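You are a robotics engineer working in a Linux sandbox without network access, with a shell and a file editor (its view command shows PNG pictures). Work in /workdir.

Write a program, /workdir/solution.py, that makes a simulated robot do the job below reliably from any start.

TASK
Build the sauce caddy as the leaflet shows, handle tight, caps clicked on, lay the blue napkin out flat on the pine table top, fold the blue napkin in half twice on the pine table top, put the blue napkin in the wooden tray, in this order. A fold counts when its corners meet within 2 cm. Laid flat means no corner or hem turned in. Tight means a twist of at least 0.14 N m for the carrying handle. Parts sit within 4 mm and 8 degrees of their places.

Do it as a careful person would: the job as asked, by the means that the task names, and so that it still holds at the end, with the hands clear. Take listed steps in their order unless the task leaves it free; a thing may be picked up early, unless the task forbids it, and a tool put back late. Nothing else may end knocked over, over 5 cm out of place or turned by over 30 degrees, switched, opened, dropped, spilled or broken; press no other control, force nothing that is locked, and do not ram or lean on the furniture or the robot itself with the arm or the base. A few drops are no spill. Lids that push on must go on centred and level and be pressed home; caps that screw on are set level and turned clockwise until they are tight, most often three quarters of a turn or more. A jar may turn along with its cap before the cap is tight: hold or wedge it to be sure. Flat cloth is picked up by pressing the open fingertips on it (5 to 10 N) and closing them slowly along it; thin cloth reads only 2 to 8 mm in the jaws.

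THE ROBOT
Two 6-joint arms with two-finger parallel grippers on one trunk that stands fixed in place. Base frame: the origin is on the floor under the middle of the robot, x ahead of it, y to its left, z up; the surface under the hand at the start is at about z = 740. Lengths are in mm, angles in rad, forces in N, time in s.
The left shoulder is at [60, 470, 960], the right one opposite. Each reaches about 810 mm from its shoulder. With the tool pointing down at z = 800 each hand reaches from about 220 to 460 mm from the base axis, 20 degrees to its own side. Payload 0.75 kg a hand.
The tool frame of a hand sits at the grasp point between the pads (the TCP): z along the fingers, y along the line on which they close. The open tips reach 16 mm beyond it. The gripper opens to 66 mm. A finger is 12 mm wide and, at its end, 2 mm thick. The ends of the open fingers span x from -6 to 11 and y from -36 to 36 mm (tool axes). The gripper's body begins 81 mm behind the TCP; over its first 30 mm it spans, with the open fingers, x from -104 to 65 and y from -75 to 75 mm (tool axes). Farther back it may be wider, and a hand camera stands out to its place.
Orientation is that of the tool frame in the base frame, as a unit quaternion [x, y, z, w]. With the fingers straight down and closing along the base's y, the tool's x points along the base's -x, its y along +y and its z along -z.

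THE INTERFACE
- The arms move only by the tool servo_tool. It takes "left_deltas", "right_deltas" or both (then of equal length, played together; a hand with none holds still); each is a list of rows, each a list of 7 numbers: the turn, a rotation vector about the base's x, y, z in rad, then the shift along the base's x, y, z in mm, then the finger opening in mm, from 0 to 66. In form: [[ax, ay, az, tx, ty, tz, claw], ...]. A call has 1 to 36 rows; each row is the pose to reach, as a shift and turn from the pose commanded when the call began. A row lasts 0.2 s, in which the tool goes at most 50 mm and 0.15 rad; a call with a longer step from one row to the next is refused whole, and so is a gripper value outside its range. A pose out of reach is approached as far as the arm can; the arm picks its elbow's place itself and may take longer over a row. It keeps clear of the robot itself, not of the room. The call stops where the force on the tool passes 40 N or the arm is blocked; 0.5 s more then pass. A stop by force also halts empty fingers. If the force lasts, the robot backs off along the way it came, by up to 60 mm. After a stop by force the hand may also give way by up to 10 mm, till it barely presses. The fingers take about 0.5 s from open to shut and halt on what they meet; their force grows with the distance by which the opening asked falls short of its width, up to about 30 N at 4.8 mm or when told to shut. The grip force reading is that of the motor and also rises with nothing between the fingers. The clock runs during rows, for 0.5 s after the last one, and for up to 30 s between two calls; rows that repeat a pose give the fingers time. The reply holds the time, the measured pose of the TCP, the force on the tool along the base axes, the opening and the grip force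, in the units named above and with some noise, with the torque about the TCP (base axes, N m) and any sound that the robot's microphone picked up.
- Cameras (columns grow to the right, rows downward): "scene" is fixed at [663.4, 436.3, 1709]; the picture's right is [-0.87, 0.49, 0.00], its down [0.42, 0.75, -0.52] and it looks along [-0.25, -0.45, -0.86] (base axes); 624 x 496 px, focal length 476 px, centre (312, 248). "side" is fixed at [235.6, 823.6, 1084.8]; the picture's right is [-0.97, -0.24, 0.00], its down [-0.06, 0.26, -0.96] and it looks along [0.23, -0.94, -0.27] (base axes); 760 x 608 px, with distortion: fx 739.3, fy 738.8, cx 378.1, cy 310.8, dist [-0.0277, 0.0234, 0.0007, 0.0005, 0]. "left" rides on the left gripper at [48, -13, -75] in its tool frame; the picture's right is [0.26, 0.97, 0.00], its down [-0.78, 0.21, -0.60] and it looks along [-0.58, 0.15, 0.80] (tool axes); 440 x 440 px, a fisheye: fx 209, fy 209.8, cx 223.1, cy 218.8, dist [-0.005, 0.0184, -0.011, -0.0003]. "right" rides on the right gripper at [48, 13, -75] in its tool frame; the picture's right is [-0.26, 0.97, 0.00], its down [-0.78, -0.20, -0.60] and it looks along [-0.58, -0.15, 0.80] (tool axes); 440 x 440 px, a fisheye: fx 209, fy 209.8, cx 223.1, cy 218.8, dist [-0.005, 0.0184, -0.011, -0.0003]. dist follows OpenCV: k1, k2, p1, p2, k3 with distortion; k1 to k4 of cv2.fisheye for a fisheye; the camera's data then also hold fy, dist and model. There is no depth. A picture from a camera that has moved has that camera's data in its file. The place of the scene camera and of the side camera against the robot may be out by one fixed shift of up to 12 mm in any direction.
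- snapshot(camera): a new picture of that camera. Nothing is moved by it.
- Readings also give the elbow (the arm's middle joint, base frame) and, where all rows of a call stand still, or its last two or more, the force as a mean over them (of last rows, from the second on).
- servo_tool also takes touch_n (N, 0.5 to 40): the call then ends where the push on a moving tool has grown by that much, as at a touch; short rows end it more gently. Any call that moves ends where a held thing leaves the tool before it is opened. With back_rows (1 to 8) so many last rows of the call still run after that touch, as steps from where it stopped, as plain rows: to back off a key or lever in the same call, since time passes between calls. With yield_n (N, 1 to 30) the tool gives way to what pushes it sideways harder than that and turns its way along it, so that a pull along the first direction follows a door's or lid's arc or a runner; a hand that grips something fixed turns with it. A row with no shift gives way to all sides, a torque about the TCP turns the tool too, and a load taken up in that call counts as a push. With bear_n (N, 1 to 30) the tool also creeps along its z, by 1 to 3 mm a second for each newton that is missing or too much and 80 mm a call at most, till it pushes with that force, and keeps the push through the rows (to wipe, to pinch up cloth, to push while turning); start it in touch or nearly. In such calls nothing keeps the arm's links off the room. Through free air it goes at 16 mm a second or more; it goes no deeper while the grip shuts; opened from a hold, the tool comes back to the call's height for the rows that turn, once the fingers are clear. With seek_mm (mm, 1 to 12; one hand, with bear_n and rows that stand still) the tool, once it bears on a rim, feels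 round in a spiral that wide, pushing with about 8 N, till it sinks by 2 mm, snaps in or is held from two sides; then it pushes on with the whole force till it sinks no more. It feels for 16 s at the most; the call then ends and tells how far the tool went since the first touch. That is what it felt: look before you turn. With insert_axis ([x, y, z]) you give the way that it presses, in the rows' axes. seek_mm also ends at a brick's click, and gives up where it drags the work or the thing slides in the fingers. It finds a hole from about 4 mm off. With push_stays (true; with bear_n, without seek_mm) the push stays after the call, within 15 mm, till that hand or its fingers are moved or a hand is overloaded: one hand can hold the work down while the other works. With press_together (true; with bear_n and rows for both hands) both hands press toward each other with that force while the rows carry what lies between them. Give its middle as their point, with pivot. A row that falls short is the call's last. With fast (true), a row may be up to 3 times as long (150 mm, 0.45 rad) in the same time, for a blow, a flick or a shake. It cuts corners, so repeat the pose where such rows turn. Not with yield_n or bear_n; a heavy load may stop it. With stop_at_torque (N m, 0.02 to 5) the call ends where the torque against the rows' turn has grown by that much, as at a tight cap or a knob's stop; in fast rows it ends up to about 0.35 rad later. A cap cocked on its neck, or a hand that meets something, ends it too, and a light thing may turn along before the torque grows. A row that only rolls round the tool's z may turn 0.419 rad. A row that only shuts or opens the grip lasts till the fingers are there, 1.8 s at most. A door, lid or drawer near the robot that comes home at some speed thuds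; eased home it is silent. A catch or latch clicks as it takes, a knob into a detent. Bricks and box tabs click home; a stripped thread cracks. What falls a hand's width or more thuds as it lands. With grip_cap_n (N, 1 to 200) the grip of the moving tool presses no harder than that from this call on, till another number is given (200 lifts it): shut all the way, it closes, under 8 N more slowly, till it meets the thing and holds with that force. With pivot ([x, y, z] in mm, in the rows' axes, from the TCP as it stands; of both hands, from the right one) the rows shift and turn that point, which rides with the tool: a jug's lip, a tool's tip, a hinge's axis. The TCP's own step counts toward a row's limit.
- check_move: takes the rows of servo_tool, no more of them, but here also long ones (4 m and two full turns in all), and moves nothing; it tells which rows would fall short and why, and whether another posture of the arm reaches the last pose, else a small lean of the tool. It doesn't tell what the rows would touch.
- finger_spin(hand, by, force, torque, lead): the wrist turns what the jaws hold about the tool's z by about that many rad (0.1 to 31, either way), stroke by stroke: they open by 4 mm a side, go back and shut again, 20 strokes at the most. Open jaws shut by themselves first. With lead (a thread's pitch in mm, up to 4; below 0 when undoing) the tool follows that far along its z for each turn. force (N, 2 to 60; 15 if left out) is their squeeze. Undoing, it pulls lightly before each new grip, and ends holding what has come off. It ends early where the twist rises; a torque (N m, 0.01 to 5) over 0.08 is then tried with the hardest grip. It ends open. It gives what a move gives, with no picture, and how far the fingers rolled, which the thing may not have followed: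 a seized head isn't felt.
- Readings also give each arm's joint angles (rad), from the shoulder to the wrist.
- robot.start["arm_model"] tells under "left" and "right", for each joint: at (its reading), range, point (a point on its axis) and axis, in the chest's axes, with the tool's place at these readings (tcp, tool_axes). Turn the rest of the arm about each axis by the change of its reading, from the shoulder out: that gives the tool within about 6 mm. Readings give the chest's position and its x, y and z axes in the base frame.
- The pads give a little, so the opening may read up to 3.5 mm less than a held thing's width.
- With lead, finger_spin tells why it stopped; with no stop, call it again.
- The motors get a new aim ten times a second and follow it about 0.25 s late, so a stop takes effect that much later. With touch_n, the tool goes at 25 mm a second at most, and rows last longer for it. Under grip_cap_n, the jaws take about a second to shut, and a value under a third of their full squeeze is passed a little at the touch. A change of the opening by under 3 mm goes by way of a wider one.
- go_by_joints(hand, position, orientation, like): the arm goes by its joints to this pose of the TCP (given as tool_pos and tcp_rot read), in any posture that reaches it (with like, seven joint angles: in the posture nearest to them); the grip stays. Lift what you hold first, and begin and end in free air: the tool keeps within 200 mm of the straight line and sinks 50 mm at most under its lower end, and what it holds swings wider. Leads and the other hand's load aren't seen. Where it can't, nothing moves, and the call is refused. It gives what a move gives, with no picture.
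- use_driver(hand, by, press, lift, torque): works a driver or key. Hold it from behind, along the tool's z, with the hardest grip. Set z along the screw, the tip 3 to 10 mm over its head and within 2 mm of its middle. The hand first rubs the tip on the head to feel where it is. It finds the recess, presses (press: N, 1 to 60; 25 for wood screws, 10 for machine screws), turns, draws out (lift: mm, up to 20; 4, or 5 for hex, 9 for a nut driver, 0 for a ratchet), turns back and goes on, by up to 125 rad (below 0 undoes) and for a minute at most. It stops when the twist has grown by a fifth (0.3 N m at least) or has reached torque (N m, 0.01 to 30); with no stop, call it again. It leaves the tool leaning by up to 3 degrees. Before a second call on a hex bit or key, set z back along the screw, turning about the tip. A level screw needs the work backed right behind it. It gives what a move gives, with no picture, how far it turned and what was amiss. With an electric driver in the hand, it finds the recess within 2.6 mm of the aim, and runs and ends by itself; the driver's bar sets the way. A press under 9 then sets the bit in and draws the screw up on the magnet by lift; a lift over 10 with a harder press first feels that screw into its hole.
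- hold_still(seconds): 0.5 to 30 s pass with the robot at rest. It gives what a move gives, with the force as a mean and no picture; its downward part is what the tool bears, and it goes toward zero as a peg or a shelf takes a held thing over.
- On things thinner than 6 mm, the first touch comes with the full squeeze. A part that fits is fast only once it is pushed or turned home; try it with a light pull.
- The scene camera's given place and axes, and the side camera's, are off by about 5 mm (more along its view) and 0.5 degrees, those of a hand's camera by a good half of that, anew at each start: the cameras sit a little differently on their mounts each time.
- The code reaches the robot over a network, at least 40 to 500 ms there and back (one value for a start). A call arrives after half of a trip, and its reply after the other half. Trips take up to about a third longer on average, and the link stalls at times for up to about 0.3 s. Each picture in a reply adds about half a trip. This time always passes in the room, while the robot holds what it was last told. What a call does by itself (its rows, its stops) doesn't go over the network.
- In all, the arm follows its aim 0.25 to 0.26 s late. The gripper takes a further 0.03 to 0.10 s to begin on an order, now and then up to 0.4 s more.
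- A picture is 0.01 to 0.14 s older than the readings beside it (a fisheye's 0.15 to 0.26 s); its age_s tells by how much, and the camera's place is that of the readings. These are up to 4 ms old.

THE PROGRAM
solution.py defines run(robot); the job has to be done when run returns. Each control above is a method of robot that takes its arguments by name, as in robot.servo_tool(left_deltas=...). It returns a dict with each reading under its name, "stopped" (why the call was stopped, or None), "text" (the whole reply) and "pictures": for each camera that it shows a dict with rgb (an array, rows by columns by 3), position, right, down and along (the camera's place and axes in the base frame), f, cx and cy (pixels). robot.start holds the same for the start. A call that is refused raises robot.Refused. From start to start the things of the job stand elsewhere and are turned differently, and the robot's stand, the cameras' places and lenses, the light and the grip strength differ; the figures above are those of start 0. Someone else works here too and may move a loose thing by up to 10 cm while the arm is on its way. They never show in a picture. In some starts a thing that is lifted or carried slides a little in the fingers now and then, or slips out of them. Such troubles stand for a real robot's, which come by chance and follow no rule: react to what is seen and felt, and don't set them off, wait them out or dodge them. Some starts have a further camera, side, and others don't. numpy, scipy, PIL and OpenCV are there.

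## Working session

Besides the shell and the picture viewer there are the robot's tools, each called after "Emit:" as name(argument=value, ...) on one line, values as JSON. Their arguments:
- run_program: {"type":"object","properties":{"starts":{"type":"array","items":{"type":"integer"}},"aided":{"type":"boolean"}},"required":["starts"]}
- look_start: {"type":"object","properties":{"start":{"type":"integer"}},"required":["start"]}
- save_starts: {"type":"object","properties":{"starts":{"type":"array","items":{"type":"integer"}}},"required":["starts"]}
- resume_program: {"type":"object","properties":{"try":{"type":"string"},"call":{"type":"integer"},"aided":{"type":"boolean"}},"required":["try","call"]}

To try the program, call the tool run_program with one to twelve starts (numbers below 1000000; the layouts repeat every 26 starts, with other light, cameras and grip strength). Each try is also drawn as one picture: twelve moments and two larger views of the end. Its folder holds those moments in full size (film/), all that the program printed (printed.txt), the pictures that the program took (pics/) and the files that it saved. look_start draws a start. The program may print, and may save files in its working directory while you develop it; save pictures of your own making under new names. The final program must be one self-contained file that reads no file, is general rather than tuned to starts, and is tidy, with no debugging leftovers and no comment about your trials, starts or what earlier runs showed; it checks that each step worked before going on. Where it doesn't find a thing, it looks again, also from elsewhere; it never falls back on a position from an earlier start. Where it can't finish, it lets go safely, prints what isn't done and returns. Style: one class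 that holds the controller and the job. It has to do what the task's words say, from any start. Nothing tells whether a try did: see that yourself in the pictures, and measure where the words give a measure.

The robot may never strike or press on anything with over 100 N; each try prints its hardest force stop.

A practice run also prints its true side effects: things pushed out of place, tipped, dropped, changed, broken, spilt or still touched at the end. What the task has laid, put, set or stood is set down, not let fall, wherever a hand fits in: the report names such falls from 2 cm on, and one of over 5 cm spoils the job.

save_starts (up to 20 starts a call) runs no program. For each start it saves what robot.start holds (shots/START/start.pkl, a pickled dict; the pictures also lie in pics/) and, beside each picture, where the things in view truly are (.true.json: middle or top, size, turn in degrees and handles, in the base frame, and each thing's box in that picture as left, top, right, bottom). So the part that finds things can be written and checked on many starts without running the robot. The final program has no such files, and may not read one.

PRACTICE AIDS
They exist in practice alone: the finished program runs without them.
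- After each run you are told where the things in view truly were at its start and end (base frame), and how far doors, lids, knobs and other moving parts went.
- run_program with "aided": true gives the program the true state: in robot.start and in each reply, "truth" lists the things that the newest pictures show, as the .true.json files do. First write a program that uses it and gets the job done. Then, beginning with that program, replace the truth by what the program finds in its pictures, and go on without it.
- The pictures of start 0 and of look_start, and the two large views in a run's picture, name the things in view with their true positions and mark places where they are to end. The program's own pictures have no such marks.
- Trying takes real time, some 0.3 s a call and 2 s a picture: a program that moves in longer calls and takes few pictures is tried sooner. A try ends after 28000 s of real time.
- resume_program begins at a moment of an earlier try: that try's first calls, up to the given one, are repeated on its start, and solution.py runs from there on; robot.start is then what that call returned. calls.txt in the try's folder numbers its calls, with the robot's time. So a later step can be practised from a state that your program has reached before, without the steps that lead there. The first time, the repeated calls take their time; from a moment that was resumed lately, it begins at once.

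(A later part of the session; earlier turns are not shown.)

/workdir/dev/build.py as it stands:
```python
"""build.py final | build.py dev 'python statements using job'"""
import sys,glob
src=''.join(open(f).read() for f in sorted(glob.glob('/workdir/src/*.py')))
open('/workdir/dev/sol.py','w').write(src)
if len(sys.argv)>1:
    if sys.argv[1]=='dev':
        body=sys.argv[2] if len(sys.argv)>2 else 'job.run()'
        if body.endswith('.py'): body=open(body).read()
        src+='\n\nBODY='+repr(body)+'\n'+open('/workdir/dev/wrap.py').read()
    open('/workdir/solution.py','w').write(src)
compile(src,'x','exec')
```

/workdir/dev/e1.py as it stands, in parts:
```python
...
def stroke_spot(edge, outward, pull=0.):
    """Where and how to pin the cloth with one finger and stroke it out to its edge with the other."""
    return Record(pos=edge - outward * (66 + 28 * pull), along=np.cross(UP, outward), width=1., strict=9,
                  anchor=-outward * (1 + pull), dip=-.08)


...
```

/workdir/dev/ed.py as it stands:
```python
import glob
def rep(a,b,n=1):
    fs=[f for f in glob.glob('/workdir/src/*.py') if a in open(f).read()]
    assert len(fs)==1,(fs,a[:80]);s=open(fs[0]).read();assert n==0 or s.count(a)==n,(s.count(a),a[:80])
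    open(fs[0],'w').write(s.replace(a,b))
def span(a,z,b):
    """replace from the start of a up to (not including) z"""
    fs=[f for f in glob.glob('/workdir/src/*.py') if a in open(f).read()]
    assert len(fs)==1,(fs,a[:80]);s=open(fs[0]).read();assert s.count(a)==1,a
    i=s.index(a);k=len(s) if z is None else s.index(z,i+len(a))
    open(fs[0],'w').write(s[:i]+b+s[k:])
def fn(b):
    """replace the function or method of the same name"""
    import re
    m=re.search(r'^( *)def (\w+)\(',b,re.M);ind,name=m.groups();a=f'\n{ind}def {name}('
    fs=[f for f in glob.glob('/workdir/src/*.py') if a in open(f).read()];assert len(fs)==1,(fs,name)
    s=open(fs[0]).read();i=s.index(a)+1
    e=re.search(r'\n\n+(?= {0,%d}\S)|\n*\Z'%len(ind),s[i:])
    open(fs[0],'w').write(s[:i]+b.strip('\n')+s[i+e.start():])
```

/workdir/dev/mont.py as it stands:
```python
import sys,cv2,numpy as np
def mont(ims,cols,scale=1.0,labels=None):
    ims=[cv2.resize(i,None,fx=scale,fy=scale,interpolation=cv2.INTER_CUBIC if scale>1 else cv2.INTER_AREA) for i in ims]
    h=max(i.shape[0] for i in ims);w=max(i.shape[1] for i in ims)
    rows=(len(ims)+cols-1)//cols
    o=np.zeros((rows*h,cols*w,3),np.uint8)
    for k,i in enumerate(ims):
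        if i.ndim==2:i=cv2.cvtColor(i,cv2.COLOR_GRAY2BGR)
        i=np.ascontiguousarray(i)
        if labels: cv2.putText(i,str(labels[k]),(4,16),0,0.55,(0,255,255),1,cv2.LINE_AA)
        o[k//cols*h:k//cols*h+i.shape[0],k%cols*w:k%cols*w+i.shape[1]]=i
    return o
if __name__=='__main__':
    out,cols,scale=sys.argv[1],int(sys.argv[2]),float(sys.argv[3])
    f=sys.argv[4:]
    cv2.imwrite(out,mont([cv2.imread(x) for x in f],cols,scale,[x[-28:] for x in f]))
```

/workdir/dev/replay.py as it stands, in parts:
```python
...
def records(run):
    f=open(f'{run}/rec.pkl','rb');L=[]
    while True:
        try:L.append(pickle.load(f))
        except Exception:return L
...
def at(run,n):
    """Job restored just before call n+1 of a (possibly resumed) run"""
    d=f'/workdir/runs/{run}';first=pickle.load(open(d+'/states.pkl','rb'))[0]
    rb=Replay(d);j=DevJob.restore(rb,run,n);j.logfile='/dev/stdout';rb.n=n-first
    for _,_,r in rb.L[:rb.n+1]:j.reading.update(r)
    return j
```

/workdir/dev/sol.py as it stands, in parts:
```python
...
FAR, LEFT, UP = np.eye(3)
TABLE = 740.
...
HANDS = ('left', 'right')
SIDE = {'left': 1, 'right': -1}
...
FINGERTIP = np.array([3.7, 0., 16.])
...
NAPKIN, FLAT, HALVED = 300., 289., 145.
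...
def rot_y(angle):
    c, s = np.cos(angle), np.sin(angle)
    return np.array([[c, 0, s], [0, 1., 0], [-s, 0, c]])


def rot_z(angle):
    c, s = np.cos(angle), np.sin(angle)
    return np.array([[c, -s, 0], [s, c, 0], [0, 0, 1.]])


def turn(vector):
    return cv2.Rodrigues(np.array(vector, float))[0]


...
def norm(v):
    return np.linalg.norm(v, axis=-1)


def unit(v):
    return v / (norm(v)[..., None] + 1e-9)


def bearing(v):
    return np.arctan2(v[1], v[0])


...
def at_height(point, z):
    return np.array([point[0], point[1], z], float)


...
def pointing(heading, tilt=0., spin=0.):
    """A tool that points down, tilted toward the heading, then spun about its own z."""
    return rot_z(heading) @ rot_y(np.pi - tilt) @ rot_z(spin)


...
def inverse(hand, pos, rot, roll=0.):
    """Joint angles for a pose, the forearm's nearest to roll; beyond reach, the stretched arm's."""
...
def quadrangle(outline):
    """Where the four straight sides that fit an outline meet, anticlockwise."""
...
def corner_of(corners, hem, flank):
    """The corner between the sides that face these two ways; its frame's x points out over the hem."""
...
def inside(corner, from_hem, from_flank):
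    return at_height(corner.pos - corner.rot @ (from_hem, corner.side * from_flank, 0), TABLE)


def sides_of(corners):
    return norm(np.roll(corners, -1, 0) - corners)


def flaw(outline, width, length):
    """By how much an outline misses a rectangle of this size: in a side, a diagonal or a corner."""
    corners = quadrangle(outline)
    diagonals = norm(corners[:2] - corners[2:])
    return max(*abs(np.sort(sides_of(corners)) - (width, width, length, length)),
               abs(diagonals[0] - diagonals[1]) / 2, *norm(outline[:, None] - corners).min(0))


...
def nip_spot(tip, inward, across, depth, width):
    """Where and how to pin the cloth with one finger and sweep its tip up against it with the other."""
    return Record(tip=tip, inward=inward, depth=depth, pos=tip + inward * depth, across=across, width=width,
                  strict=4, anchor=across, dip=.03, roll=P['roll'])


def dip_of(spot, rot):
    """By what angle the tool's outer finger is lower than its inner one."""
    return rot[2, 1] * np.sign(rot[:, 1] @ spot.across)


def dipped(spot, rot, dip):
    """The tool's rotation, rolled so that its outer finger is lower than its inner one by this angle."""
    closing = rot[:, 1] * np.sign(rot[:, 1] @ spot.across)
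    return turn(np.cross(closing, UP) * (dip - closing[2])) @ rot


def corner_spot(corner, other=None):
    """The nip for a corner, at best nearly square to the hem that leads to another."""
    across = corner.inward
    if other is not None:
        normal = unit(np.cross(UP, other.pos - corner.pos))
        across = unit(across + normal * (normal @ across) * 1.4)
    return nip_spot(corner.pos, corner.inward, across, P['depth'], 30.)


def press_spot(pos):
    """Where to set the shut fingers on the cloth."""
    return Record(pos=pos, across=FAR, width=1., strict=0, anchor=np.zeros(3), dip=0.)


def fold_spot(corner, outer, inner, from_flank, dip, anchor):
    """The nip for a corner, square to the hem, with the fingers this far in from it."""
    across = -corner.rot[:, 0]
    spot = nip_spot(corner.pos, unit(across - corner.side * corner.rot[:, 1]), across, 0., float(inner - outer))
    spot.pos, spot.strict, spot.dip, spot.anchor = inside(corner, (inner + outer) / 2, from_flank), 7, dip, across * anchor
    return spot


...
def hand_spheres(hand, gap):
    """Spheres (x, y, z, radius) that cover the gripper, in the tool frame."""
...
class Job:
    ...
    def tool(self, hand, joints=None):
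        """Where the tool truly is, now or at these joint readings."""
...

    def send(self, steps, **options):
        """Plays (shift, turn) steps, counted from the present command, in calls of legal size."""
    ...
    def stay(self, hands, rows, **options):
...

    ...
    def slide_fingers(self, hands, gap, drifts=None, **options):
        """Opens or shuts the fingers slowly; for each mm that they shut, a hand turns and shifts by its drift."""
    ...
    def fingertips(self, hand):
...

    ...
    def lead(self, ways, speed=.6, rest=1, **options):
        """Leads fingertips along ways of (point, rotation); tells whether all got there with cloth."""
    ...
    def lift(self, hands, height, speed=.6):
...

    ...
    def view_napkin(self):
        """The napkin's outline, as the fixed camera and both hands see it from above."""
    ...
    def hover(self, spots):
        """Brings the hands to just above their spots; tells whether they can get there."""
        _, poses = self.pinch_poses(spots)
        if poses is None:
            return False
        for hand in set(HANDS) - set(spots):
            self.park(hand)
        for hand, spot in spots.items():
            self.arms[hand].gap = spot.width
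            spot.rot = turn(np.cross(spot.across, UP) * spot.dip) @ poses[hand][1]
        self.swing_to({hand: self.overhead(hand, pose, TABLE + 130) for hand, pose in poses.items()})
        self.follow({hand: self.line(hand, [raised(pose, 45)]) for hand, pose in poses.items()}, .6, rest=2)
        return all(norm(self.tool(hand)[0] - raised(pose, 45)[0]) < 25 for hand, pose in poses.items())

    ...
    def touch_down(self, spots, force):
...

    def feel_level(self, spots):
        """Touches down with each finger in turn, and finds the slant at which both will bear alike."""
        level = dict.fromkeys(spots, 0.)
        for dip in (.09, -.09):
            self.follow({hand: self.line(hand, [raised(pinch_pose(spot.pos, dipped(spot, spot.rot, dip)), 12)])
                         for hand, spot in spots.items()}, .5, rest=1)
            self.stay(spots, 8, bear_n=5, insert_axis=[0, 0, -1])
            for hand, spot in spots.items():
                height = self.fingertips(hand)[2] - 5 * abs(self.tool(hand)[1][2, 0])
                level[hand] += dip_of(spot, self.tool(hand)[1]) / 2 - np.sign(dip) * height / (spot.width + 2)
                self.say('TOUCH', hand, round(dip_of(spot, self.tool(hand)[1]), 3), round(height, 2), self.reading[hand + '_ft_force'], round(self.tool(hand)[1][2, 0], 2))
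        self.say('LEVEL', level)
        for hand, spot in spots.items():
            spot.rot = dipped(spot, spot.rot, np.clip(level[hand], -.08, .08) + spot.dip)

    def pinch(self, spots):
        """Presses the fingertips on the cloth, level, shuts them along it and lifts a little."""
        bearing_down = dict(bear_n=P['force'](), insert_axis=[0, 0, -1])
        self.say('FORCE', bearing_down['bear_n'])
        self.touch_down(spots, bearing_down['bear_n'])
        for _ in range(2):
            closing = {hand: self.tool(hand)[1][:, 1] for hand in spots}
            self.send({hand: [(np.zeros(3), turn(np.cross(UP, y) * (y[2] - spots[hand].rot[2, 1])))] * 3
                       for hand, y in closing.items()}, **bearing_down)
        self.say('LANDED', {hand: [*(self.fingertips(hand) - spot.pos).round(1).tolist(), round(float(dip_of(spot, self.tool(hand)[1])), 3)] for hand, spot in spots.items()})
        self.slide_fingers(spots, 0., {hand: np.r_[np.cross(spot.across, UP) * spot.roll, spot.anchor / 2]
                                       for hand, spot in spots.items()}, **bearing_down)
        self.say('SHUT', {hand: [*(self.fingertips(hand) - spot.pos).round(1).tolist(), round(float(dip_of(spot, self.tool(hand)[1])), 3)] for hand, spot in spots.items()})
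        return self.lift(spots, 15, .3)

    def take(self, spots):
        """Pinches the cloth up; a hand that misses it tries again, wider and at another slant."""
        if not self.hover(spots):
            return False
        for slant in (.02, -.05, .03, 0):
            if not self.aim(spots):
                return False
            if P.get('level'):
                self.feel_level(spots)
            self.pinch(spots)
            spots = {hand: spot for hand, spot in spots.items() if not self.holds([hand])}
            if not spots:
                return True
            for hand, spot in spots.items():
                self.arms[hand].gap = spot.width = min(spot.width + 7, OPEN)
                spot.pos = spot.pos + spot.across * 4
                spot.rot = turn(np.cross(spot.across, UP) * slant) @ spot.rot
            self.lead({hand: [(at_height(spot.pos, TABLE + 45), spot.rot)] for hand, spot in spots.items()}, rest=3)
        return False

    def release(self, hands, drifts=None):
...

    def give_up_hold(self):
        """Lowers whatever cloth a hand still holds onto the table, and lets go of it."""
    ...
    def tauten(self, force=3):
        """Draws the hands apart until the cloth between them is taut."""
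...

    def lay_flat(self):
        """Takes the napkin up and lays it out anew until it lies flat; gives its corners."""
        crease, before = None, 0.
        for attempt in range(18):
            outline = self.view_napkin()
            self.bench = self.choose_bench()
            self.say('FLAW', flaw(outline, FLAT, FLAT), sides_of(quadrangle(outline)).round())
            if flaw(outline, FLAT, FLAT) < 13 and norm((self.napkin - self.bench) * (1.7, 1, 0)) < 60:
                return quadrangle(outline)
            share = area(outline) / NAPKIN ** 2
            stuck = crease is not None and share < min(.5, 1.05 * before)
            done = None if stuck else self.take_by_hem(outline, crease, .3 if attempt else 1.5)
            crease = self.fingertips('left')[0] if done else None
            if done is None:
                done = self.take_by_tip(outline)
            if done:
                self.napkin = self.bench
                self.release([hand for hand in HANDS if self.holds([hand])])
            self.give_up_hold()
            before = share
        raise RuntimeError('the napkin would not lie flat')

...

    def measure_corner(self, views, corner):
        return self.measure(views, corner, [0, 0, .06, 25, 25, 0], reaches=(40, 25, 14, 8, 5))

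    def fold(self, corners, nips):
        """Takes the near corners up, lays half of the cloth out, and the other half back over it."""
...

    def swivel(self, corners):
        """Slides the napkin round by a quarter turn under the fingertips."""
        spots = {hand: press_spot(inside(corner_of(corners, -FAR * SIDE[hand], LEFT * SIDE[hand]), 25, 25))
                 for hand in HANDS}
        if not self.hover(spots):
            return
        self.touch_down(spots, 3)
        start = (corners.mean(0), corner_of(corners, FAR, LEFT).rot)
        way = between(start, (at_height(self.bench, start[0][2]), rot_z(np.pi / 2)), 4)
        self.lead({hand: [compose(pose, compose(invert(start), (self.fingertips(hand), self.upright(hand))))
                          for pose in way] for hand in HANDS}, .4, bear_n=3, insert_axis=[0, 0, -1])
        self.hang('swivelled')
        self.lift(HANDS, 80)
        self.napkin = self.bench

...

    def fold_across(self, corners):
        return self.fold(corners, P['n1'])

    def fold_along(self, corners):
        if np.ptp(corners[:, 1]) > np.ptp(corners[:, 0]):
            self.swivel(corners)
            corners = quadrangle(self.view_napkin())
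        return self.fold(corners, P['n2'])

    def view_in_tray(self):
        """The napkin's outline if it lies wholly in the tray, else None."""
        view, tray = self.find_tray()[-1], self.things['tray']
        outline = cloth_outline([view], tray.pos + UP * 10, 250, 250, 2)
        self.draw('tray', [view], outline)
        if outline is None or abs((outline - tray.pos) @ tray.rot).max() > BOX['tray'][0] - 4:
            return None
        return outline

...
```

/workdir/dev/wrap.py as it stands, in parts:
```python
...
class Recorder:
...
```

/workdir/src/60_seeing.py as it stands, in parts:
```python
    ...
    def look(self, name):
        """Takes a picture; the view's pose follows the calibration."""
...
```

```bash
cd /workdir/dev; cat replay.py; grep -n "def hand_spheres" -A22 ../src/30_room.py; cat > k.py <<'E'
from replay import *
job=at('064_start216',207) if 0 else None
import sol
from sol import *
np.set_printoptions(precision=2,suppress=True,linewidth=200)
for name,spin,lean in (('cam out',0,.55),('cam in',np.pi,.2),('cam in',np.pi,.35),('wide out',0,.1)):
  for tag,st in (('away',[(420,5,0),(250,160,0),(260,120,.3),(340,70,.7),(420,14,.65)]),('toward',[(550,160,-.1),(540,120,-.3),(460,70,-.7),(350,14,-.65)])):
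    print(name,lean,tag)
    for x,z,a in st:
        o=[];S=[]
        for h in HANDS:
            R=rot_y(a)@pointing(-SIDE[h]*np.pi/2,lean,spin);tip=np.array([x,-20+SIDE[h]*(135 if 'wide' in name else 60),740+z]);p=tip-R@FINGERTIP
            q=inverse(h,p,R);B=hand_spheres(h,0);C=B[:,:3]@R.T+p;S.append((C,B[:,3]));big=B[:,3]>8
            o.append(f'{q} low {(C[big,2]-B[big,3]).min()-740:.0f}')
        print('  ',x,z,a,*o,'apart %.0f'%(norm(S[0][0][:,None]-S[1][0])-S[0][1][:,None]-S[1][1]).min())
E
python3 k.py
```

```text
import pickle,sys,os,glob,time
os.environ.setdefault('OMP_NUM_THREADS','1');os.environ.setdefault('OPENBLAS_NUM_THREADS','1')
from sol import *
import sol
from mont import mont
cv2.setNumThreads(1)
exec(open('/workdir/dev/hooks.py').read())
def records(run):
    f=open(f'{run}/rec.pkl','rb');L=[]
    while True:
        try:L.append(pickle.load(f))
        except Exception:return L
def dec(r): return {**r,'pictures':{c:{**p,'rgb':cv2.imdecode(p['rgb'],1)} for c,p in r['pictures'].items()}}
class End(BaseException):pass
class Replay:
    class Refused(Exception):pass
    def __init__(s,run,stop=None): s.L=records(run);s.start=dec(s.L[0][2]);s.n=0;s.stop=stop
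    def __getattr__(s,name):
        def f(**k):
            s.n+=1
            if s.n>=len(s.L) or s.L[s.n][0]!=name or (s.stop and s.n>s.stop): raise End(s.n,name)
            return dec(s.L[s.n][2])
        return f
def rundir(s,n=None): return sorted(glob.glob(f'/workdir/runs/{"%03d"%n if n else "*"}_start{s}'))[-1]
def mk(run,stop=None,log='/dev/null'):
    j=DevJob(Replay(run,stop));j.logfile=log;return j
COL=dict(red=(0,0,255),green=(0,255,0),yellow=(0,255,255),blue=(255,0,0),brown=(0,70,140),white=(255,255,255),dark=(120,0,120),pine=(90,110,110))
def paint(v): return np.clip(sum(v.maps[k][...,None]/255*np.array(c) for k,c in COL.items()),0,255).astype(np.uint8)
def dots(im,uv,sc,col,r=7):
    for u in np.reshape(uv,(-1,2)):
        if np.abs(u).max()<2000:cv2.circle(im,tuple((((u+.5)*sc-.5)*8).astype(int).tolist()),r,col,-1,cv2.LINE_AA,3)
def show(v,things=(),sc=1,sight=(),mask=True):
    im=cv2.resize(v.smooth[...,::-1],None,fx=sc,fy=sc,interpolation=cv2.INTER_CUBIC)
    if mask:cv2.drawContours(im,cv2.findContours(cv2.resize(v.free,None,fx=sc,fy=sc,interpolation=0),cv2.RETR_LIST,1)[0],-1,(160,0,160),1)
    for t in things:
        if t.pos is None:continue
        P=template('leaflet')[0] if t.kind=='leaflet' else np.vstack([e[0] for e in outlines(t,(v.pos-t.pos)@t.rot)])
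        dots(im,project(v,P@t.rot.T+t.pos),sc,(255,255,0))
    for s in sight:
        if s.view is v:dots(im,s.pixels,sc,(0,0,255))
    return im
def at(run,n):
    """Job restored just before call n+1 of a (possibly resumed) run"""
    d=f'/workdir/runs/{run}';first=pickle.load(open(d+'/states.pkl','rb'))[0]
    rb=Replay(d);j=DevJob.restore(rb,run,n);j.logfile='/dev/stdout';rb.n=n-first
    for _,_,r in rb.L[:rb.n+1]:j.reading.update(r)
    return j
3:def hand_spheres(hand, gap):
4-    """Spheres (x, y, z, radius) that cover the gripper, in the tool frame."""
5-    spheres = [(-12, 0, -112, 34), (-75, 0, -116, 28), (-97, 0, -116, 28), (0, 0, -150, 42),
6-               (0, 0, -200, 45), (53, -13 * SIDE[hand], -84, 17), (20, 0, -92, 16)]
7-    spheres += [(x, y * half, -90, 19) for x, half in ((0, 62), (-22, 40)) for y in np.linspace(-1, 1, 7)]
8-    for z, y, radius, xs in ((12, 1, 4, (0, 7)), (0, 4.5, 5, (-3, 3, 8)), (-14, 8.5, 7, (-6, 8)),
9-                             (-29, 14, 11, (-9, 12)), (-48, 17, 13, (-13, 16)), (-66, 17, 13, (-14, 14))):
10-        spheres += [(x, side * (gap / 2 + y), z, radius) for x in xs for side in (-1, 1)]
11-    return np.array(spheres, float)
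12-
13-
14-def thing_spheres(thing):
15-    if thing.kind == 'caddy':
16-        return np.c_[grid(UP * 22, 50, 50, 25), np.full(25, 22)]
17-    return np.array([(0, 0, z, radius) for radius, low, high in CYLINDERS[thing.kind]
18-                     for z in np.linspace(low + radius, max(low + radius, high - radius / 2), 4)])
19-
20-
21-def block_distance(excess):
22-    return norm(np.maximum(excess, 0)) + np.minimum(excess.max(-1), 0)
23-
24-
25-def distance_to(thing, points):
cam out 0.55 away
   420 5 0 [ 0.73  0.79  1.5   0.76  0.61 -1.42] low 28 [ 0.66  0.73  1.63  0.83  0.59 -1.57] low 28 apart 30
   250 160 0 [ 1.04  0.19  1.93  0.5   0.59 -0.89] low 183 [ 0.98  0.1   2.06  0.56  0.59 -1.01] low 183 apart 30
   260 120 0.3 [ 0.9   0.38  1.82  0.8   0.81 -1.12] low 137 [ 0.83  0.3   1.95  0.83  0.82 -1.22] low 137 apart 30
   340 70 0.7 [ 0.68  0.83  1.32  0.9   1.29 -1.09] low 76 [ 0.61  0.76  1.46  0.89  1.29 -1.18] low 76 apart 30
   420 14 0.65 [ 0.6   1.15  0.85  0.82  1.41 -1.04] low 22 [ 0.54  1.06  1.04  0.81  1.38 -1.15] low 22 apart 30
cam out 0.55 toward
   550 160 -0.1 [ 0.6   0.89  0.74  0.44  1.14 -1.11] low 181 [ 0.54  0.77  0.96  0.48  1.08 -1.22] low 181 apart 30
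   540 120 -0.3 [ 0.65  0.76  1.15  0.42  0.71 -1.26] low 137 [ 0.58  0.67  1.31  0.5   0.67 -1.39] low 137 apart 30
   460 70 -0.7 [ 0.85  0.61  1.78  0.57 -0.13 -1.52] low 76 [ 0.79  0.55  1.91  0.11 -0.18 -1.1 ] low 76 apart 30
   350 14 -0.65 [ 1.06  0.63  2.02  0.57 -0.37 -1.32] low 22 [ 1.01  0.58  2.16  0.38 -0.44 -1.17] low 22 apart 30
cam in 0.2 away
   420 5 0 [0.82 0.87 1.24 0.17 0.9  2.29] low 36 [0.76 0.78 1.41 0.2  0.82 2.21] low 36 apart 29
   250 160 0 [1.11 0.32 1.65 0.11 1.   2.63] low 191 [1.07 0.21 1.81 0.12 0.95 2.58] low 191 apart 29
   260 120 0.3 [0.97 0.5  1.53 0.4  1.14 2.4 ] low 145 [0.92 0.4  1.69 0.41 1.1  2.32] low 145 apart 29
   340 70 0.7 [0.75 0.99 0.93 0.61 1.62 2.29] low 82 [0.69 0.88 1.14 0.59 1.56 2.19] low 82 apart 29
   420 14 0.65 [0.67 1.44 0.2  0.58 1.87 2.38] low 28 [0.61 1.27 0.53 0.54 1.75 2.24] low 28 apart 29
cam in 0.2 toward
   550 160 -0.1 [0.69 1.13 0.2  0.09 1.61 2.26] low 189 [0.63 0.99 0.47 0.1  1.49 2.19] low 189 apart 29
   540 120 -0.3 [ 0.74  0.88  0.83 -0.06  1.07  2.3 ] low 145 [ 0.69  0.76  1.06 -0.04  0.96  2.24] low 145 apart 29
   460 70 -0.7 [ 0.97  0.66  1.58 -1.01  0.5  -3.  ] low 82 [ 0.92  0.58  1.74 -1.15  0.43 -2.89] low 82 apart 29
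   350 14 -0.65 [ 1.17  0.67  1.82 -1.26  0.51 -2.52] low 28 [ 1.13  0.6   1.98 -1.45  0.47 -2.34] low 28 apart 29
cam in 0.35 away
   420 5 0 [0.77 0.82 1.37 0.37 0.73 2.09] low 32 [0.71 0.74 1.53 0.42 0.68 1.98] low 32 apart 62
   250 160 0 [1.08 0.25 1.79 0.23 0.81 2.51] low 187 [1.02 0.15 1.93 0.26 0.78 2.44] low 187 apart 62
   260 120 0.3 [0.94 0.43 1.68 0.54 0.98 2.27] low 141 [0.88 0.35 1.82 0.56 0.95 2.18] low 141 apart 62
   340 70 0.7 [0.71 0.9  1.14 0.72 1.46 2.19] low 79 [0.65 0.82 1.31 0.7  1.43 2.1 ] low 79 apart 62
   420 14 0.65 [0.63 1.3  0.5  0.66 1.65 2.27] low 25 [0.58 1.14 0.83 0.64 1.55 2.13] low 25 apart 62
cam in 0.35 toward
   550 160 -0.1 [0.64 1.06 0.36 0.22 1.44 2.2 ] low 185 [0.59 0.85 0.77 0.25 1.26 2.1 ] low 185 apart 62
   540 120 -0.3 [0.7  0.8  1.01 0.11 0.88 2.16] low 141 [0.64 0.71 1.2  0.15 0.8  2.07] low 141 apart 62
   460 70 -0.7 [ 0.92  0.63  1.69 -1.25  0.29 -2.8 ] low 79 [ 0.86  0.55  1.84 -1.53  0.24 -2.55] low 79 apart 62
   350 14 -0.65 [ 1.13  0.64  1.93  1.42 -0.38  1.04] low 25 [ 1.08  0.58  2.08  1.15 -0.38  1.29] low 25 apart 62
wide out 0.1 away
   420 5 0 [ 0.75  0.76  1.44  0.09  0.88 -0.88] low 38 [ 0.69  0.69  1.58  0.11  0.81 -0.95] low 38 apart 40
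   250 160 0 [ 1.06  0.19  1.82  0.06  1.04 -0.54] low 193 [ 1.    0.09  1.96  0.06  1.01 -0.6 ] low 193 apart 40
   260 120 0.3 [ 0.91  0.38  1.71  0.32  1.17 -0.79] low 147 [ 0.85  0.3   1.85  0.32  1.14 -0.87] low 147 apart 40
   340 70 0.7 [ 0.68  0.87  1.16  0.5   1.63 -0.96] low 84 [ 0.62  0.79  1.32  0.47  1.58 -1.05] low 84 apart 40
   420 14 0.65 [ 0.6   1.25  0.56  0.45  1.81 -0.94] low 30 [ 0.55  1.11  0.85  0.41  1.7  -1.05] low 30 apart 40
wide out 0.1 toward
   550 160 -0.1 [ 0.62  0.95  0.53  0.02  1.52 -0.95] low 191 [ 0.57  0.79  0.83  0.03  1.38 -1.01] low 191 apart 40
   540 120 -0.3 [ 0.68  0.74  1.09 -0.13  1.02 -0.85] low 147 [ 0.62  0.64  1.26 -0.11  0.94 -0.91] low 147 apart 40
   460 70 -0.7 [ 0.91  0.56  1.78 -1.11  0.52  0.22] low 84 [ 0.85  0.49  1.91 -1.24  0.45  0.32] low 84 apart 40
   350 14 -0.65 [ 1.13  0.57  2.01 -1.32  0.54  0.69] low 30 [ 1.08  0.51  2.15 -1.5   0.51  0.85] low 30 apart 40
```

```bash
cd /workdir/dev; cat > e.py <<'E'
from ed import *
span("    def measure_corner(","    def swivel(",'''    def fold(self, corners, width, lead):
        """Gathers the cloth up along its middle, so that it hangs in two halves, and lays it down so."""
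        def ways(*stations):
            return {hand: [(np.array([x, self.bench[1] + SIDE[hand] * self.span() / 2, TABLE + z]), rot_y(lean) @ rot)
                           for x, z, lean in stations] for hand, rot in rots.items()}

        spots = {hand: gather_spot(corners, SIDE[hand], width, lead) for hand in HANDS}
        if not self.take(spots):
            return False
        self.hang('held')
        rots = {hand: rot_z(-bearing(spot.across)) @ spot.rot for hand, spot in spots.items()}
        if not (self.lift(HANDS, 120, .5) and self.lead(ways((340, 165, 0), (240, 160, .05)), .5, rest=2)):
            return False
        self.tauten()
        if not self.lead(ways((250, 122, .3), (330, 70, .65), (400, 26, .65), (420, 13, .6)), .4):
            return False
        self.hang('down')
        self.release(HANDS, {hand: np.r_[0, 0, 0, -FAR / 2] for hand in HANDS})
        self.hang('off')
        self.napkin = self.bench
        return True

''')
span("    def fold_across(","    def view_in_tray(",'''    def fold_across(self, corners):
        return self.fold(corners, *P['f1'])

    def fold_along(self, corners):
        if np.ptp(corners[:, 1]) > np.ptp(corners[:, 0]):
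            self.swivel(corners)
            corners = quadrangle(self.view_napkin())
        return self.fold(corners, *P['f2'])

''')
span("    def feel_level(","    def pinch(self","")
rep("""            if P.get('level'):
                self.feel_level(spots)
""","")
rep("spot.pos = spot.pos + spot.across * 4","spot.pos = spot.pos + spot.anchor * 4")
rep("""        for hand, spot in spots.items():
            middle = at_height(spot.tip""","""        for hand, spot in spots.items():
            if spot.tip is None:
                self.look(hand)
                continue
            middle = at_height(spot.tip""")
rep("""        bearing_down = dict(bear_n=P['force'](), insert_axis=[0, 0, -1])
        self.say('FORCE', bearing_down['bear_n'])
""","""        bearing_down = dict(bear_n=max(spot.force for spot in spots.values()), insert_axis=[0, 0, -1])
""")
rep("""        self.slide_fingers(spots, 0., {""","""        if all(spot.tip is None for spot in spots.values()):self.hang('landed')
        self.slide_fingers(spots, 0., {""")
rep("""    def lay_flat(self):""",'''    def smooth_corners(self, corners, hem):
        """Pins the cloth with one finger, and strokes the corner flat with the other, at both ends of a hem."""
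        spots = {hand: stroke_spot(corner_of(corners, hem, LEFT * SIDE[hand])) for hand in HANDS}
        if self.hover(spots):
            self.touch_down(spots, 6)
            closing = {hand: self.tool(hand)[1][:, 1] for hand in HANDS}
            self.slide_fingers(HANDS, 46., {hand: np.r_[0, 0, 0, P['drift'] * y * np.sign(y @ spots[hand].across)]
                                            for hand, y in closing.items()}, bear_n=6, insert_axis=[0, 0, -1])
            self.lift(HANDS, 80)
            self.hang('smoothed')

    def lay_flat(self):''')
rep("""            if flaw(outline, FLAT, FLAT) < 13 and norm((self.napkin - self.bench) * (1.7, 1, 0)) < 60:
                return quadrangle(outline)
""","""            if flaw(outline, FLAT, FLAT) < 24 and norm((self.napkin - self.bench) * (1.7, 1, 0)) < 60:
                for hem in (FAR, -FAR):
                    self.smooth_corners(quadrangle(outline), hem)
                outline = self.view_napkin()
                self.say('FLAW', flaw(outline, FLAT, FLAT), sides_of(quadrangle(outline)).round())
                return quadrangle(outline)
""")
span("def dipped(","def corner_spot(","")
span("def fold_spot(",None,'''def stroke_spot(corner):
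    spot = press_spot(inside(corner, P['inset'], P['inset']))
    spot.across, spot.strict, spot.dip = unit(inside(corner, 1, 1) - inside(corner, 0, 0)), 4, P['sdip']
    return spot


def gather_spot(corners, side, width, lead):
    """Where to set the open fingers astride the cloth's middle, on its left (1) or right (-1) side."""
    near, far = [corner_of(corners, hem, LEFT * side).pos for hem in (-FAR, FAR)]
    along = unit(far - near)
    return Record(pos=at_height((near + far) / 2 - along * lead + np.cross(along, UP) * side * 11, TABLE), tip=None,
                  across=along, width=width, strict=19, anchor=np.zeros(3), dip=0., roll=0., force=10)


P = dict(depth=12., lip=34., roll=.006, f1=(56., 2), f2=(64., 7), inset=24, sdip=-.02, drift=.65)
''')
rep("dip=.03, roll=P['roll'])","dip=.03, roll=P['roll'], force=8)")
E
python3 e.py; cat traced.txt; echo " smooth_corners" >> traced.txt; (echo "#resume 064_start216 207"; cat <<'E'
c=np.array([[566.,-134,742],[574,7,742],[277,3,742],[277,-141,742]])
job.fold_along(c);job.give_up_hold();c=quadrangle(job.view_napkin())
E
) > t.py; python3 build.py dev t.py; grep -n "corner" ../src/20_vision.py ../src/60_seeing.py | head
```

```text
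route way_up examine pick set_down look_at fit lower locate seated pinch spread trail hover fold take_by_tip give_up_hold make_room free_hands swivel take
../src/20_vision.py:267:    if thing.kind == 'corner':
```

Emit:
resume_program(try="064_start216", call=207, aided=true)

```text
start 216: the program ran to its end; ended at 439 s after 27 calls; force stops 0; side effects: none; picture: runs/074_start216/film.png
truly, at the start (base frame, mm): sauce caddy middle [387.0, 189.0, 760.0], turned 14.0 degrees; red squeeze bottle middle [521.0, 262.0, 787.0], turned -5.0 degrees; yellow squeeze bottle middle [565.0, 385.0, 787.0], turned -21.0 degrees; green squeeze bottle middle [473.0, 333.0, 787.0], turned -176.0 degrees; salt shaker middle [587.0, -340.0, 778.0], turned 22.0 degrees; carrying handle middle [523.0, -261.0, 811.0], turned -173.0 degrees; red nozzle cap middle [544.0, 456.0, 756.0], turned 23.0 degrees; yellow nozzle cap middle [427.0, 426.0, 756.0], turned -20.0 degrees; green nozzle cap middle [573.0, -16.0, 756.0], turned -116.0 degrees; blue napkin middle [447.0, -52.0, 761.0], its own corners [[450.0, -18.0, 741.0], [419.0, -131.0, 742.0], [411.0, -1.0, 741.0], [507.0, 41.0, 740.0]], 19% lying open; pine table top top [590.0, 0.0, 740.0], turned 90.0 degrees; tray top [377.0, -354.0, 745.0], turned -91.0 degrees; wooden tray middle [377.0, -354.0, 751.0], turned -91.0 degrees
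truly, at the end (base frame, mm): sauce caddy middle [387.0, 193.0, 760.0], turned 13.0 degrees; red squeeze bottle middle [521.0, 262.0, 787.0], turned -5.0 degrees; yellow squeeze bottle middle [565.0, 385.0, 787.0], turned -21.0 degrees; green squeeze bottle middle [473.0, 333.0, 787.0], turned -176.0 degrees; salt shaker middle [587.0, -340.0, 778.0], turned 22.0 degrees; carrying handle middle [429.0, -625.0, 811.0], turned 141.0 degrees; red nozzle cap middle [544.0, 456.0, 756.0], turned 23.0 degrees; yellow nozzle cap middle [427.0, 426.0, 756.0], turned -20.0 degrees; green nozzle cap middle [554.0, -627.0, 756.0], turned -99.0 degrees; blue napkin middle [363.0, -61.0, 744.0], its own corners [[274.0, -114.0, 744.0], [314.0, -107.0, 743.0], [301.0, -134.0, 755.0], [303.0, -132.0, 741.0]], 28% lying open; pine table top top [590.0, 0.0, 740.0], turned 90.0 degrees; tray top [377.0, -354.0, 745.0], turned -91.0 degrees; wooden tray middle [377.0, -354.0, 751.0], turned -91.0 degrees; leaflet middle [765.0, 45.0, 873.0], turned -82.0 degrees
```

```bash
cd /workdir/dev; MM=400 ./ff 74; grep "  <" ../runs/074_start216/log.txt | cut -c1-400
```

```text
216 t404 LANDED {'left': [6.6, -5.7, 5.0, 0.003], 'right': [6.4, 3.4, 4.1, 0.006]}
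217 t404 HANG landed [[573, -137, 741], [561, -125, 742], [281, -143, 745], [287, -144, 741]] [('10', 17), ('32', 7)] tips [425. -12. 745.] [ 421. -123.  744.] span 111.6 Fy 2.8 -2.7 g 62.8 62.1
218 t409   < servo_tool {'bear_n': 10} STOP ['stopped in row 16 (left hand): the held thing left the tool']
219 t412 SHUT {'left': [12.9, -11.7, 5.3, 0.029], 'right': [14.7, 8.1, 4.1, 0.031]}
221 t413 HANG held [[566, -132, 741], [546, -124, 742], [307, -139, 744], [309, -139, 741]] [('10', 22), ('32', 4)] tips [427. -12. 745.] [ 424. -122.  753.] span 109.7 Fy -3.0 1.2 g 2.2 2.3
225 t423 HANG taut [[235, -110, 753], [242, -108, 783], [225, -128, 784], [240, -125, 784]] [('10', 31), ('20', 37), ('21', 26), ('30', 35), ('31', 17), ('32', 15)] tips [235.   5. 904.] [ 239. -115.  901.] spa
227 t429 HANG down [[271, -112, 744], [312, -105, 743], [300, -132, 755], [301, -131, 741]] [('10', 42), ('20', 37), ('21', 32), ('30', 36), ('31', 28), ('32', 14)] tips [422.  -1. 753.] [ 420. -122.  751.] spa
230 t434 HANG off [[274, -114, 744], [314, -107, 743], [301, -134, 755], [303, -132, 741]] [('10', 41), ('20', 35), ('21', 32), ('30', 34), ('31', 27), ('32', 14)] tips [437.   1. 850.] [ 436. -123.  851.] span
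234 t438 NAP view [[274, -114, 744], [314, -107, 743], [301, -134, 755], [303, -132, 741]] open 28 758.0 [('10', 41), ('20', 35), ('21', 32), ('30', 34), ('31', 27), ('32', 14)]
218 t409   < servo_tool {'bear_n': 10} STOP ['stopped in row 16 (left hand): the held thing left the tool']
```

View /workdir/v/a.png

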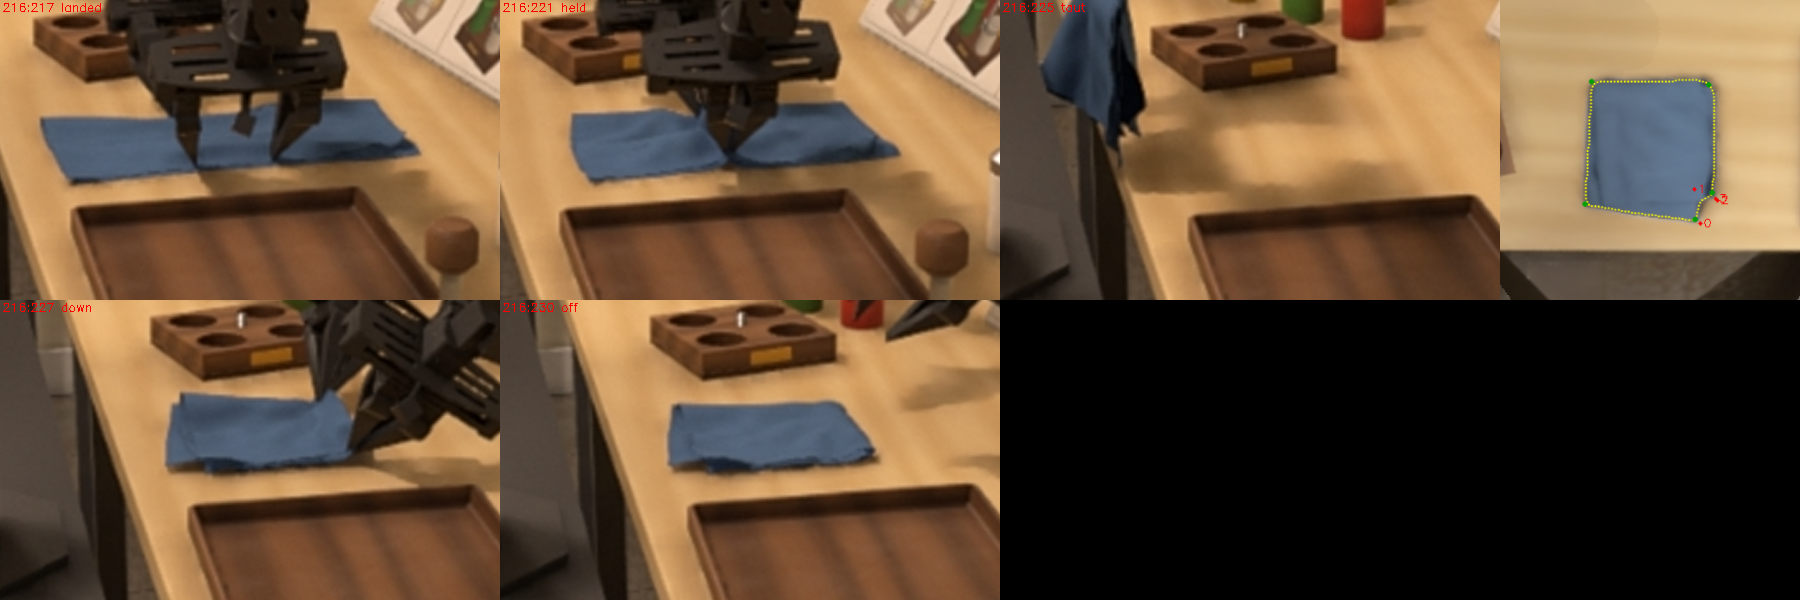

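```bash
cd /workdir/dev; (echo "#resume 064_start216 207"; cat <<'E'
c=np.array([[566.,-134,742],[574,7,742],[277,3,742],[277,-141,742]])
spots={h:gather_spot(c,SIDE[h],64.,7) for h in HANDS}
job.hover(spots);job.touch_down(spots,10)
def rep(tag):
    job.say('ROCK',tag,*['| dip %6.3f tip %s M %5.2f F %s'%(dip_of(sp,job.tool(h)[1]),(job.fingertips(h)-sp.pos).round(2),job.reading[h+'_moment'][1],job.reading[h+'_ft_force']) for h,sp in spots.items()])
def rock(d,**k):
    st={}
    for h,sp in spots.items():
        R=turn(np.cross(sp.across,UP)*d);v=job.tool(h)[1]@FINGERTIP;st[h]=[(v-R@v,R)]*3
    job.send(st,**{**dict(bear_n=10,insert_axis=[0,0,-1]),**k});rep('%6.3f'%d)
rep('land')
for d in [.03]+[-.02]*7+[.02]*7:rock(d)
job.hang('rocked')
try:
    for F in (10,10,20):job.stay(HANDS,8,bear_n=F,insert_axis=[0,0,-1],yield_n=8);rep('yield')
except Exception as e:job.say('ROCK',e)
E
) > t.py; python3 build.py dev t.py
```

```text
(no output)
```

Emit:
resume_program(try="064_start216", call=207, aided=true)

```text
start 216: the program ran to its end; ended at 428 s after 24 calls; force stops 0; side effects: sc napkin is still touched; picture: runs/075_start216/film.png
truly, at the start (base frame, mm): sauce caddy middle [387.0, 189.0, 760.0], turned 14.0 degrees; red squeeze bottle middle [521.0, 262.0, 787.0], turned -5.0 degrees; yellow squeeze bottle middle [565.0, 385.0, 787.0], turned -21.0 degrees; green squeeze bottle middle [473.0, 333.0, 787.0], turned -176.0 degrees; salt shaker middle [587.0, -340.0, 778.0], turned 22.0 degrees; carrying handle middle [523.0, -261.0, 811.0], turned -173.0 degrees; red nozzle cap middle [544.0, 456.0, 756.0], turned 23.0 degrees; yellow nozzle cap middle [427.0, 426.0, 756.0], turned -20.0 degrees; green nozzle cap middle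 [573.0, -16.0, 756.0], turned -116.0 degrees; blue napkin middle [447.0, -52.0, 761.0], its own corners [[450.0, -18.0, 741.0], [419.0, -131.0, 742.0], [411.0, -1.0, 741.0], [507.0, 41.0, 740.0]], 19% lying open; pine table top top [590.0, 0.0, 740.0], turned 90.0 degrees; tray top [377.0, -354.0, 745.0], turned -91.0 degrees; wooden tray middle [377.0, -354.0, 751.0], turned -91.0 degrees
truly, at the end (base frame, mm): sauce caddy middle [387.0, 193.0, 760.0], turned 13.0 degrees; red squeeze bottle middle [521.0, 262.0, 787.0], turned -5.0 degrees; yellow squeeze bottle middle [565.0, 385.0, 787.0], turned -21.0 degrees; green squeeze bottle middle [473.0, 333.0, 787.0], turned -176.0 degrees; salt shaker middle [587.0, -340.0, 778.0], turned 22.0 degrees; carrying handle middle [429.0, -625.0, 811.0], turned 141.0 degrees; red nozzle cap middle [544.0, 456.0, 756.0], turned 23.0 degrees; yellow nozzle cap middle [427.0, 426.0, 756.0], turned -20.0 degrees; green nozzle cap middle [554.0, -627.0, 756.0], turned -99.0 degrees; blue napkin middle [429.0, -71.0, 743.0], its own corners [[575.0, -139.0, 741.0], [563.0, -126.0, 742.0], [283.0, -142.0, 744.0], [289.0, -143.0, 741.0]], 49% lying open; pine table top top [590.0, 0.0, 740.0], turned 90.0 degrees; tray top [377.0, -354.0, 745.0], turned -91.0 degrees; wooden tray middle [377.0, -354.0, 751.0], turned -91.0 degrees; leaflet middle [765.0, 45.0, 873.0], turned -82.0 degrees
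```

```bash
cd /workdir/dev; grep "  <\|ROCK\|HANG" ../runs/075_start216/log.txt | cut -c1-250; grep -h "LEVEL" ../runs/06*/log.txt
```

```text
212 t401 ROCK land | dip  0.002 tip [ 4.78 -5.45  4.98] M  0.17 F [-2.8, 4.1, 10.9] | dip  0.009 tip [3.71 3.09 3.99] M  0.11 F [-3.0, -3.5, 12.1]
213 t402 ROCK  0.030 | dip  0.019 tip [ 8.41 -8.01  5.55] M  0.56 F [1.3, 0.2, 12.1] | dip  0.029 tip [6.17 4.79 4.55] M  0.53 F [0.1, -1.7, 13.2]
214 t403 ROCK -0.020 | dip  0.006 tip [ 6.96 -6.65  5.34] M  0.18 F [-1.2, 0.3, 9.2] | dip  0.014 tip [4.44 4.09 4.05] M  0.17 F [-1.1, -2.2, 10.2]
215 t405 ROCK -0.020 | dip  0.003 tip [ 7.27 -7.23  5.19] M  0.04 F [-3.7, 4.3, 11.2] | dip  0.003 tip [4.96 4.28 4.09] M -0.25 F [-2.2, -1.6, 10.5]
216 t406 ROCK -0.020 | dip -0.003 tip [ 7.24 -6.81  5.23] M -0.31 F [-2.7, 2.3, 10.6] | dip -0.008 tip [5.12 4.61 4.6 ] M -0.36 F [-2.3, -2.3, 11.1]
217 t407 ROCK -0.020 | dip -0.017 tip [ 8.36 -7.4   5.82] M -0.38 F [-3.9, 3.5, 12.6] | dip -0.021 tip [5.88 5.33 4.81] M -0.41 F [-3.9, -3.0, 11.9]
218 t409 ROCK -0.020 | dip -0.033 tip [ 8.3  -7.28  6.39] M -0.39 F [-2.6, 3.4, 11.8] | dip -0.044 tip [6.05 5.2  5.46] M -0.35 F [-1.8, -0.9, 11.3]
219 t410 ROCK -0.020 | dip -0.057 tip [ 8.39 -7.19  7.29] M -0.39 F [-3.3, 3.1, 11.8] | dip -0.063 tip [6.08 5.23 6.08] M -0.28 F [-0.9, -2.1, 10.8]
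220 t411 ROCK -0.020 | dip -0.074 tip [ 8.49 -7.37  7.87] M -0.36 F [-2.2, 2.6, 11.1] | dip -0.083 tip [6.25 5.21 6.66] M -0.37 F [-2.4, -1.8, 12.1]
221 t413 ROCK  0.020 | dip -0.063 tip [ 9.25 -7.8   7.12] M -0.26 F [0.0, -0.3, 11.9] | dip -0.068 tip [7.29 6.27 6.26] M -0.29 F [1.2, -0.6, 11.7]
222 t414 ROCK  0.020 | dip -0.044 tip [ 9.4  -8.31  6.53] M -0.27 F [0.8, -0.9, 11.0] | dip -0.050 tip [7.01 6.25 5.84] M -0.26 F [1.4, 0.8, 10.4]
223 t415 ROCK  0.020 | dip -0.021 tip [ 9.47 -8.54  6.07] M -0.34 F [2.9, -1.8, 9.8] | dip -0.033 tip [7.04 6.28 5.28] M -0.28 F [1.8, 0.7, 12.0]
224 t417 ROCK  0.020 | dip -0.002 tip [ 9.4  -8.67  5.32] M -0.16 F [0.0, -0.8, 11.4] | dip -0.009 tip [6.93 6.44 4.27] M -0.26 F [0.8, 0.5, 11.1]
225 t418 ROCK  0.020 | dip  0.002 tip [ 9.47 -9.02  5.29] M  0.15 F [2.1, 0.3, 12.4] | dip  0.004 tip [6.7  6.48 3.94] M -0.02 F [0.2, -0.1, 11.1]
226 t419 ROCK  0.020 | dip  0.005 tip [ 9.49 -8.22  5.42] M  0.39 F [2.3, -1.9, 10.9] | dip  0.013 tip [7.04 5.67 4.09] M  0.44 F [1.4, -0.1, 11.3]
227 t421 ROCK  0.020 | dip  0.019 tip [10.   -8.01  5.47] M  0.53 F [-0.1, -0.5, 13.5] | dip  0.029 tip [7.24 5.37 4.77] M  0.52 F [2.1, -0.1, 13.6]
228 t421 HANG rocked [[574, -138, 741], [563, -126, 742], [282, -142, 745], [289, -143, 741]] [('10', 16), ('32', 8)] tips [429. -14. 745.] [ 421. -121.  745.] span 107.4 Fy -0.5 -0.1 g 62.7 61.8
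229 t423 ROCK yield | dip  0.018 tip [ 9.71 -7.9   5.56] M  0.46 F [0.5, -1.0, 11.0] | dip  0.029 tip [7.04 5.37 4.87] M  0.48 F [0.8, 0.6, 10.6]
230 t426 ROCK yield | dip  0.021 tip [ 9.75 -7.89  5.55] M  0.46 F [-0.1, -0.2, 11.7] | dip  0.029 tip [7.04 5.37 4.87] M  0.45 F [1.0, 0.2, 11.0]
231 t428 ROCK yield | dip  0.016 tip [ 11.3  -10.34   5.61] M  0.59 F [-3.4, 5.5, 20.6] | dip  0.020 tip [8.37 6.98 4.37] M  0.63 F [-3.5, -4.1, 20.6]
219 t407 LEVEL {'left': np.float64(-0.003643766290871042), 'right': np.float64(0.014792075205377841)}
249 t462 LEVEL {'left': np.float64(0.044946882757230355), 'right': np.float64(0.1285718528597677)}
276 t512 LEVEL {'left': np.float64(0.014027158477624369), 'right': np.float64(0.04488480026545716)}
```

```bash
cd /workdir/dev; cat > hl.py <<'E'
from replay import *
n=0;k=0
for r in sys.argv[1:]:
  for d in sorted(glob.glob(f'/workdir/runs/{int(r):03d}_start*')):
    L=records(d);last=None
    for i,(name,a,rep) in enumerate(L):
        if name=='servo_tool' and 'bear_n' in a:
            H=[h for h in HANDS if h+'_deltas' in a]
            g=[[x[6] for x in a[h+'_deltas']] for h in H]
            if g[0][0]>g[0][-1]+5:
                n+=1
                if rep['stopped'] or int(r)>67:
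                    k+=1;print(d[-12:],i,str(rep['stopped'])[:50],len(g[0]),round(g[0][0]),'dt %.1f'%(rep['t']-last['t']),*[(last[h+'_moment'][1],last[h+'_ft_force'][2],'->',rep[h+'_finger_gap'],rep[h+'_gripper_force'],rep[h+'_ft_force'][2]) for h in H])
        if 'left_moment' in rep:last=rep
print(n,k)
E
python3 hl.py 58 68 72 73 74 | tail -32
```

```text
068_start216 11 None 15 50 dt 14.1 (-0.03, 9.3, '->', 1.9, 25.5, 9.3) (-0.28, 9.9, '->', 4.0, 4.5, 9.6)
068_start216 51 stopped in row 10 (left hand): the held thing left 15 50 dt 4.5 (0.14, 8.0, '->', 18.3, 0.2, 1.1) (-0.19, 9.0, '->', 17.6, 2.9, 1.1)
068_start216 52 stopped in row 4 (left hand): the held thing left  7 18 dt 2.7 (-0.01, 1.1, '->', 8.1, 0.6, 3.0) (0.07, 1.1, '->', 7.1, 0.2, 1.6)
068_start216 53 None 5 8 dt 7.1 (-0.03, 3.0, '->', 3.7, 3.9, 8.3) (0.05, 1.6, '->', 1.9, 32.7, 9.8)
072_start216 11 None 18 62 dt 9.7 (0.12, 10.5, '->', 2.4, 28.0, 11.7) (-0.14, 10.9, '->', 2.7, 28.0, 12.5)
073_start216 11 None 18 62 dt 9.8 (0.2, 11.3, '->', 2.5, 26.1, 11.9) (-0.23, 12.1, '->', 2.8, 27.0, 11.7)
074_start216 11 stopped in row 16 (left hand): the held thing left 18 63 dt 4.9 (0.24, 10.7, '->', 3.7, 1.1, 2.1) (-0.03, 11.6, '->', 9.8, 16.0, 0.6)
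231 7
```

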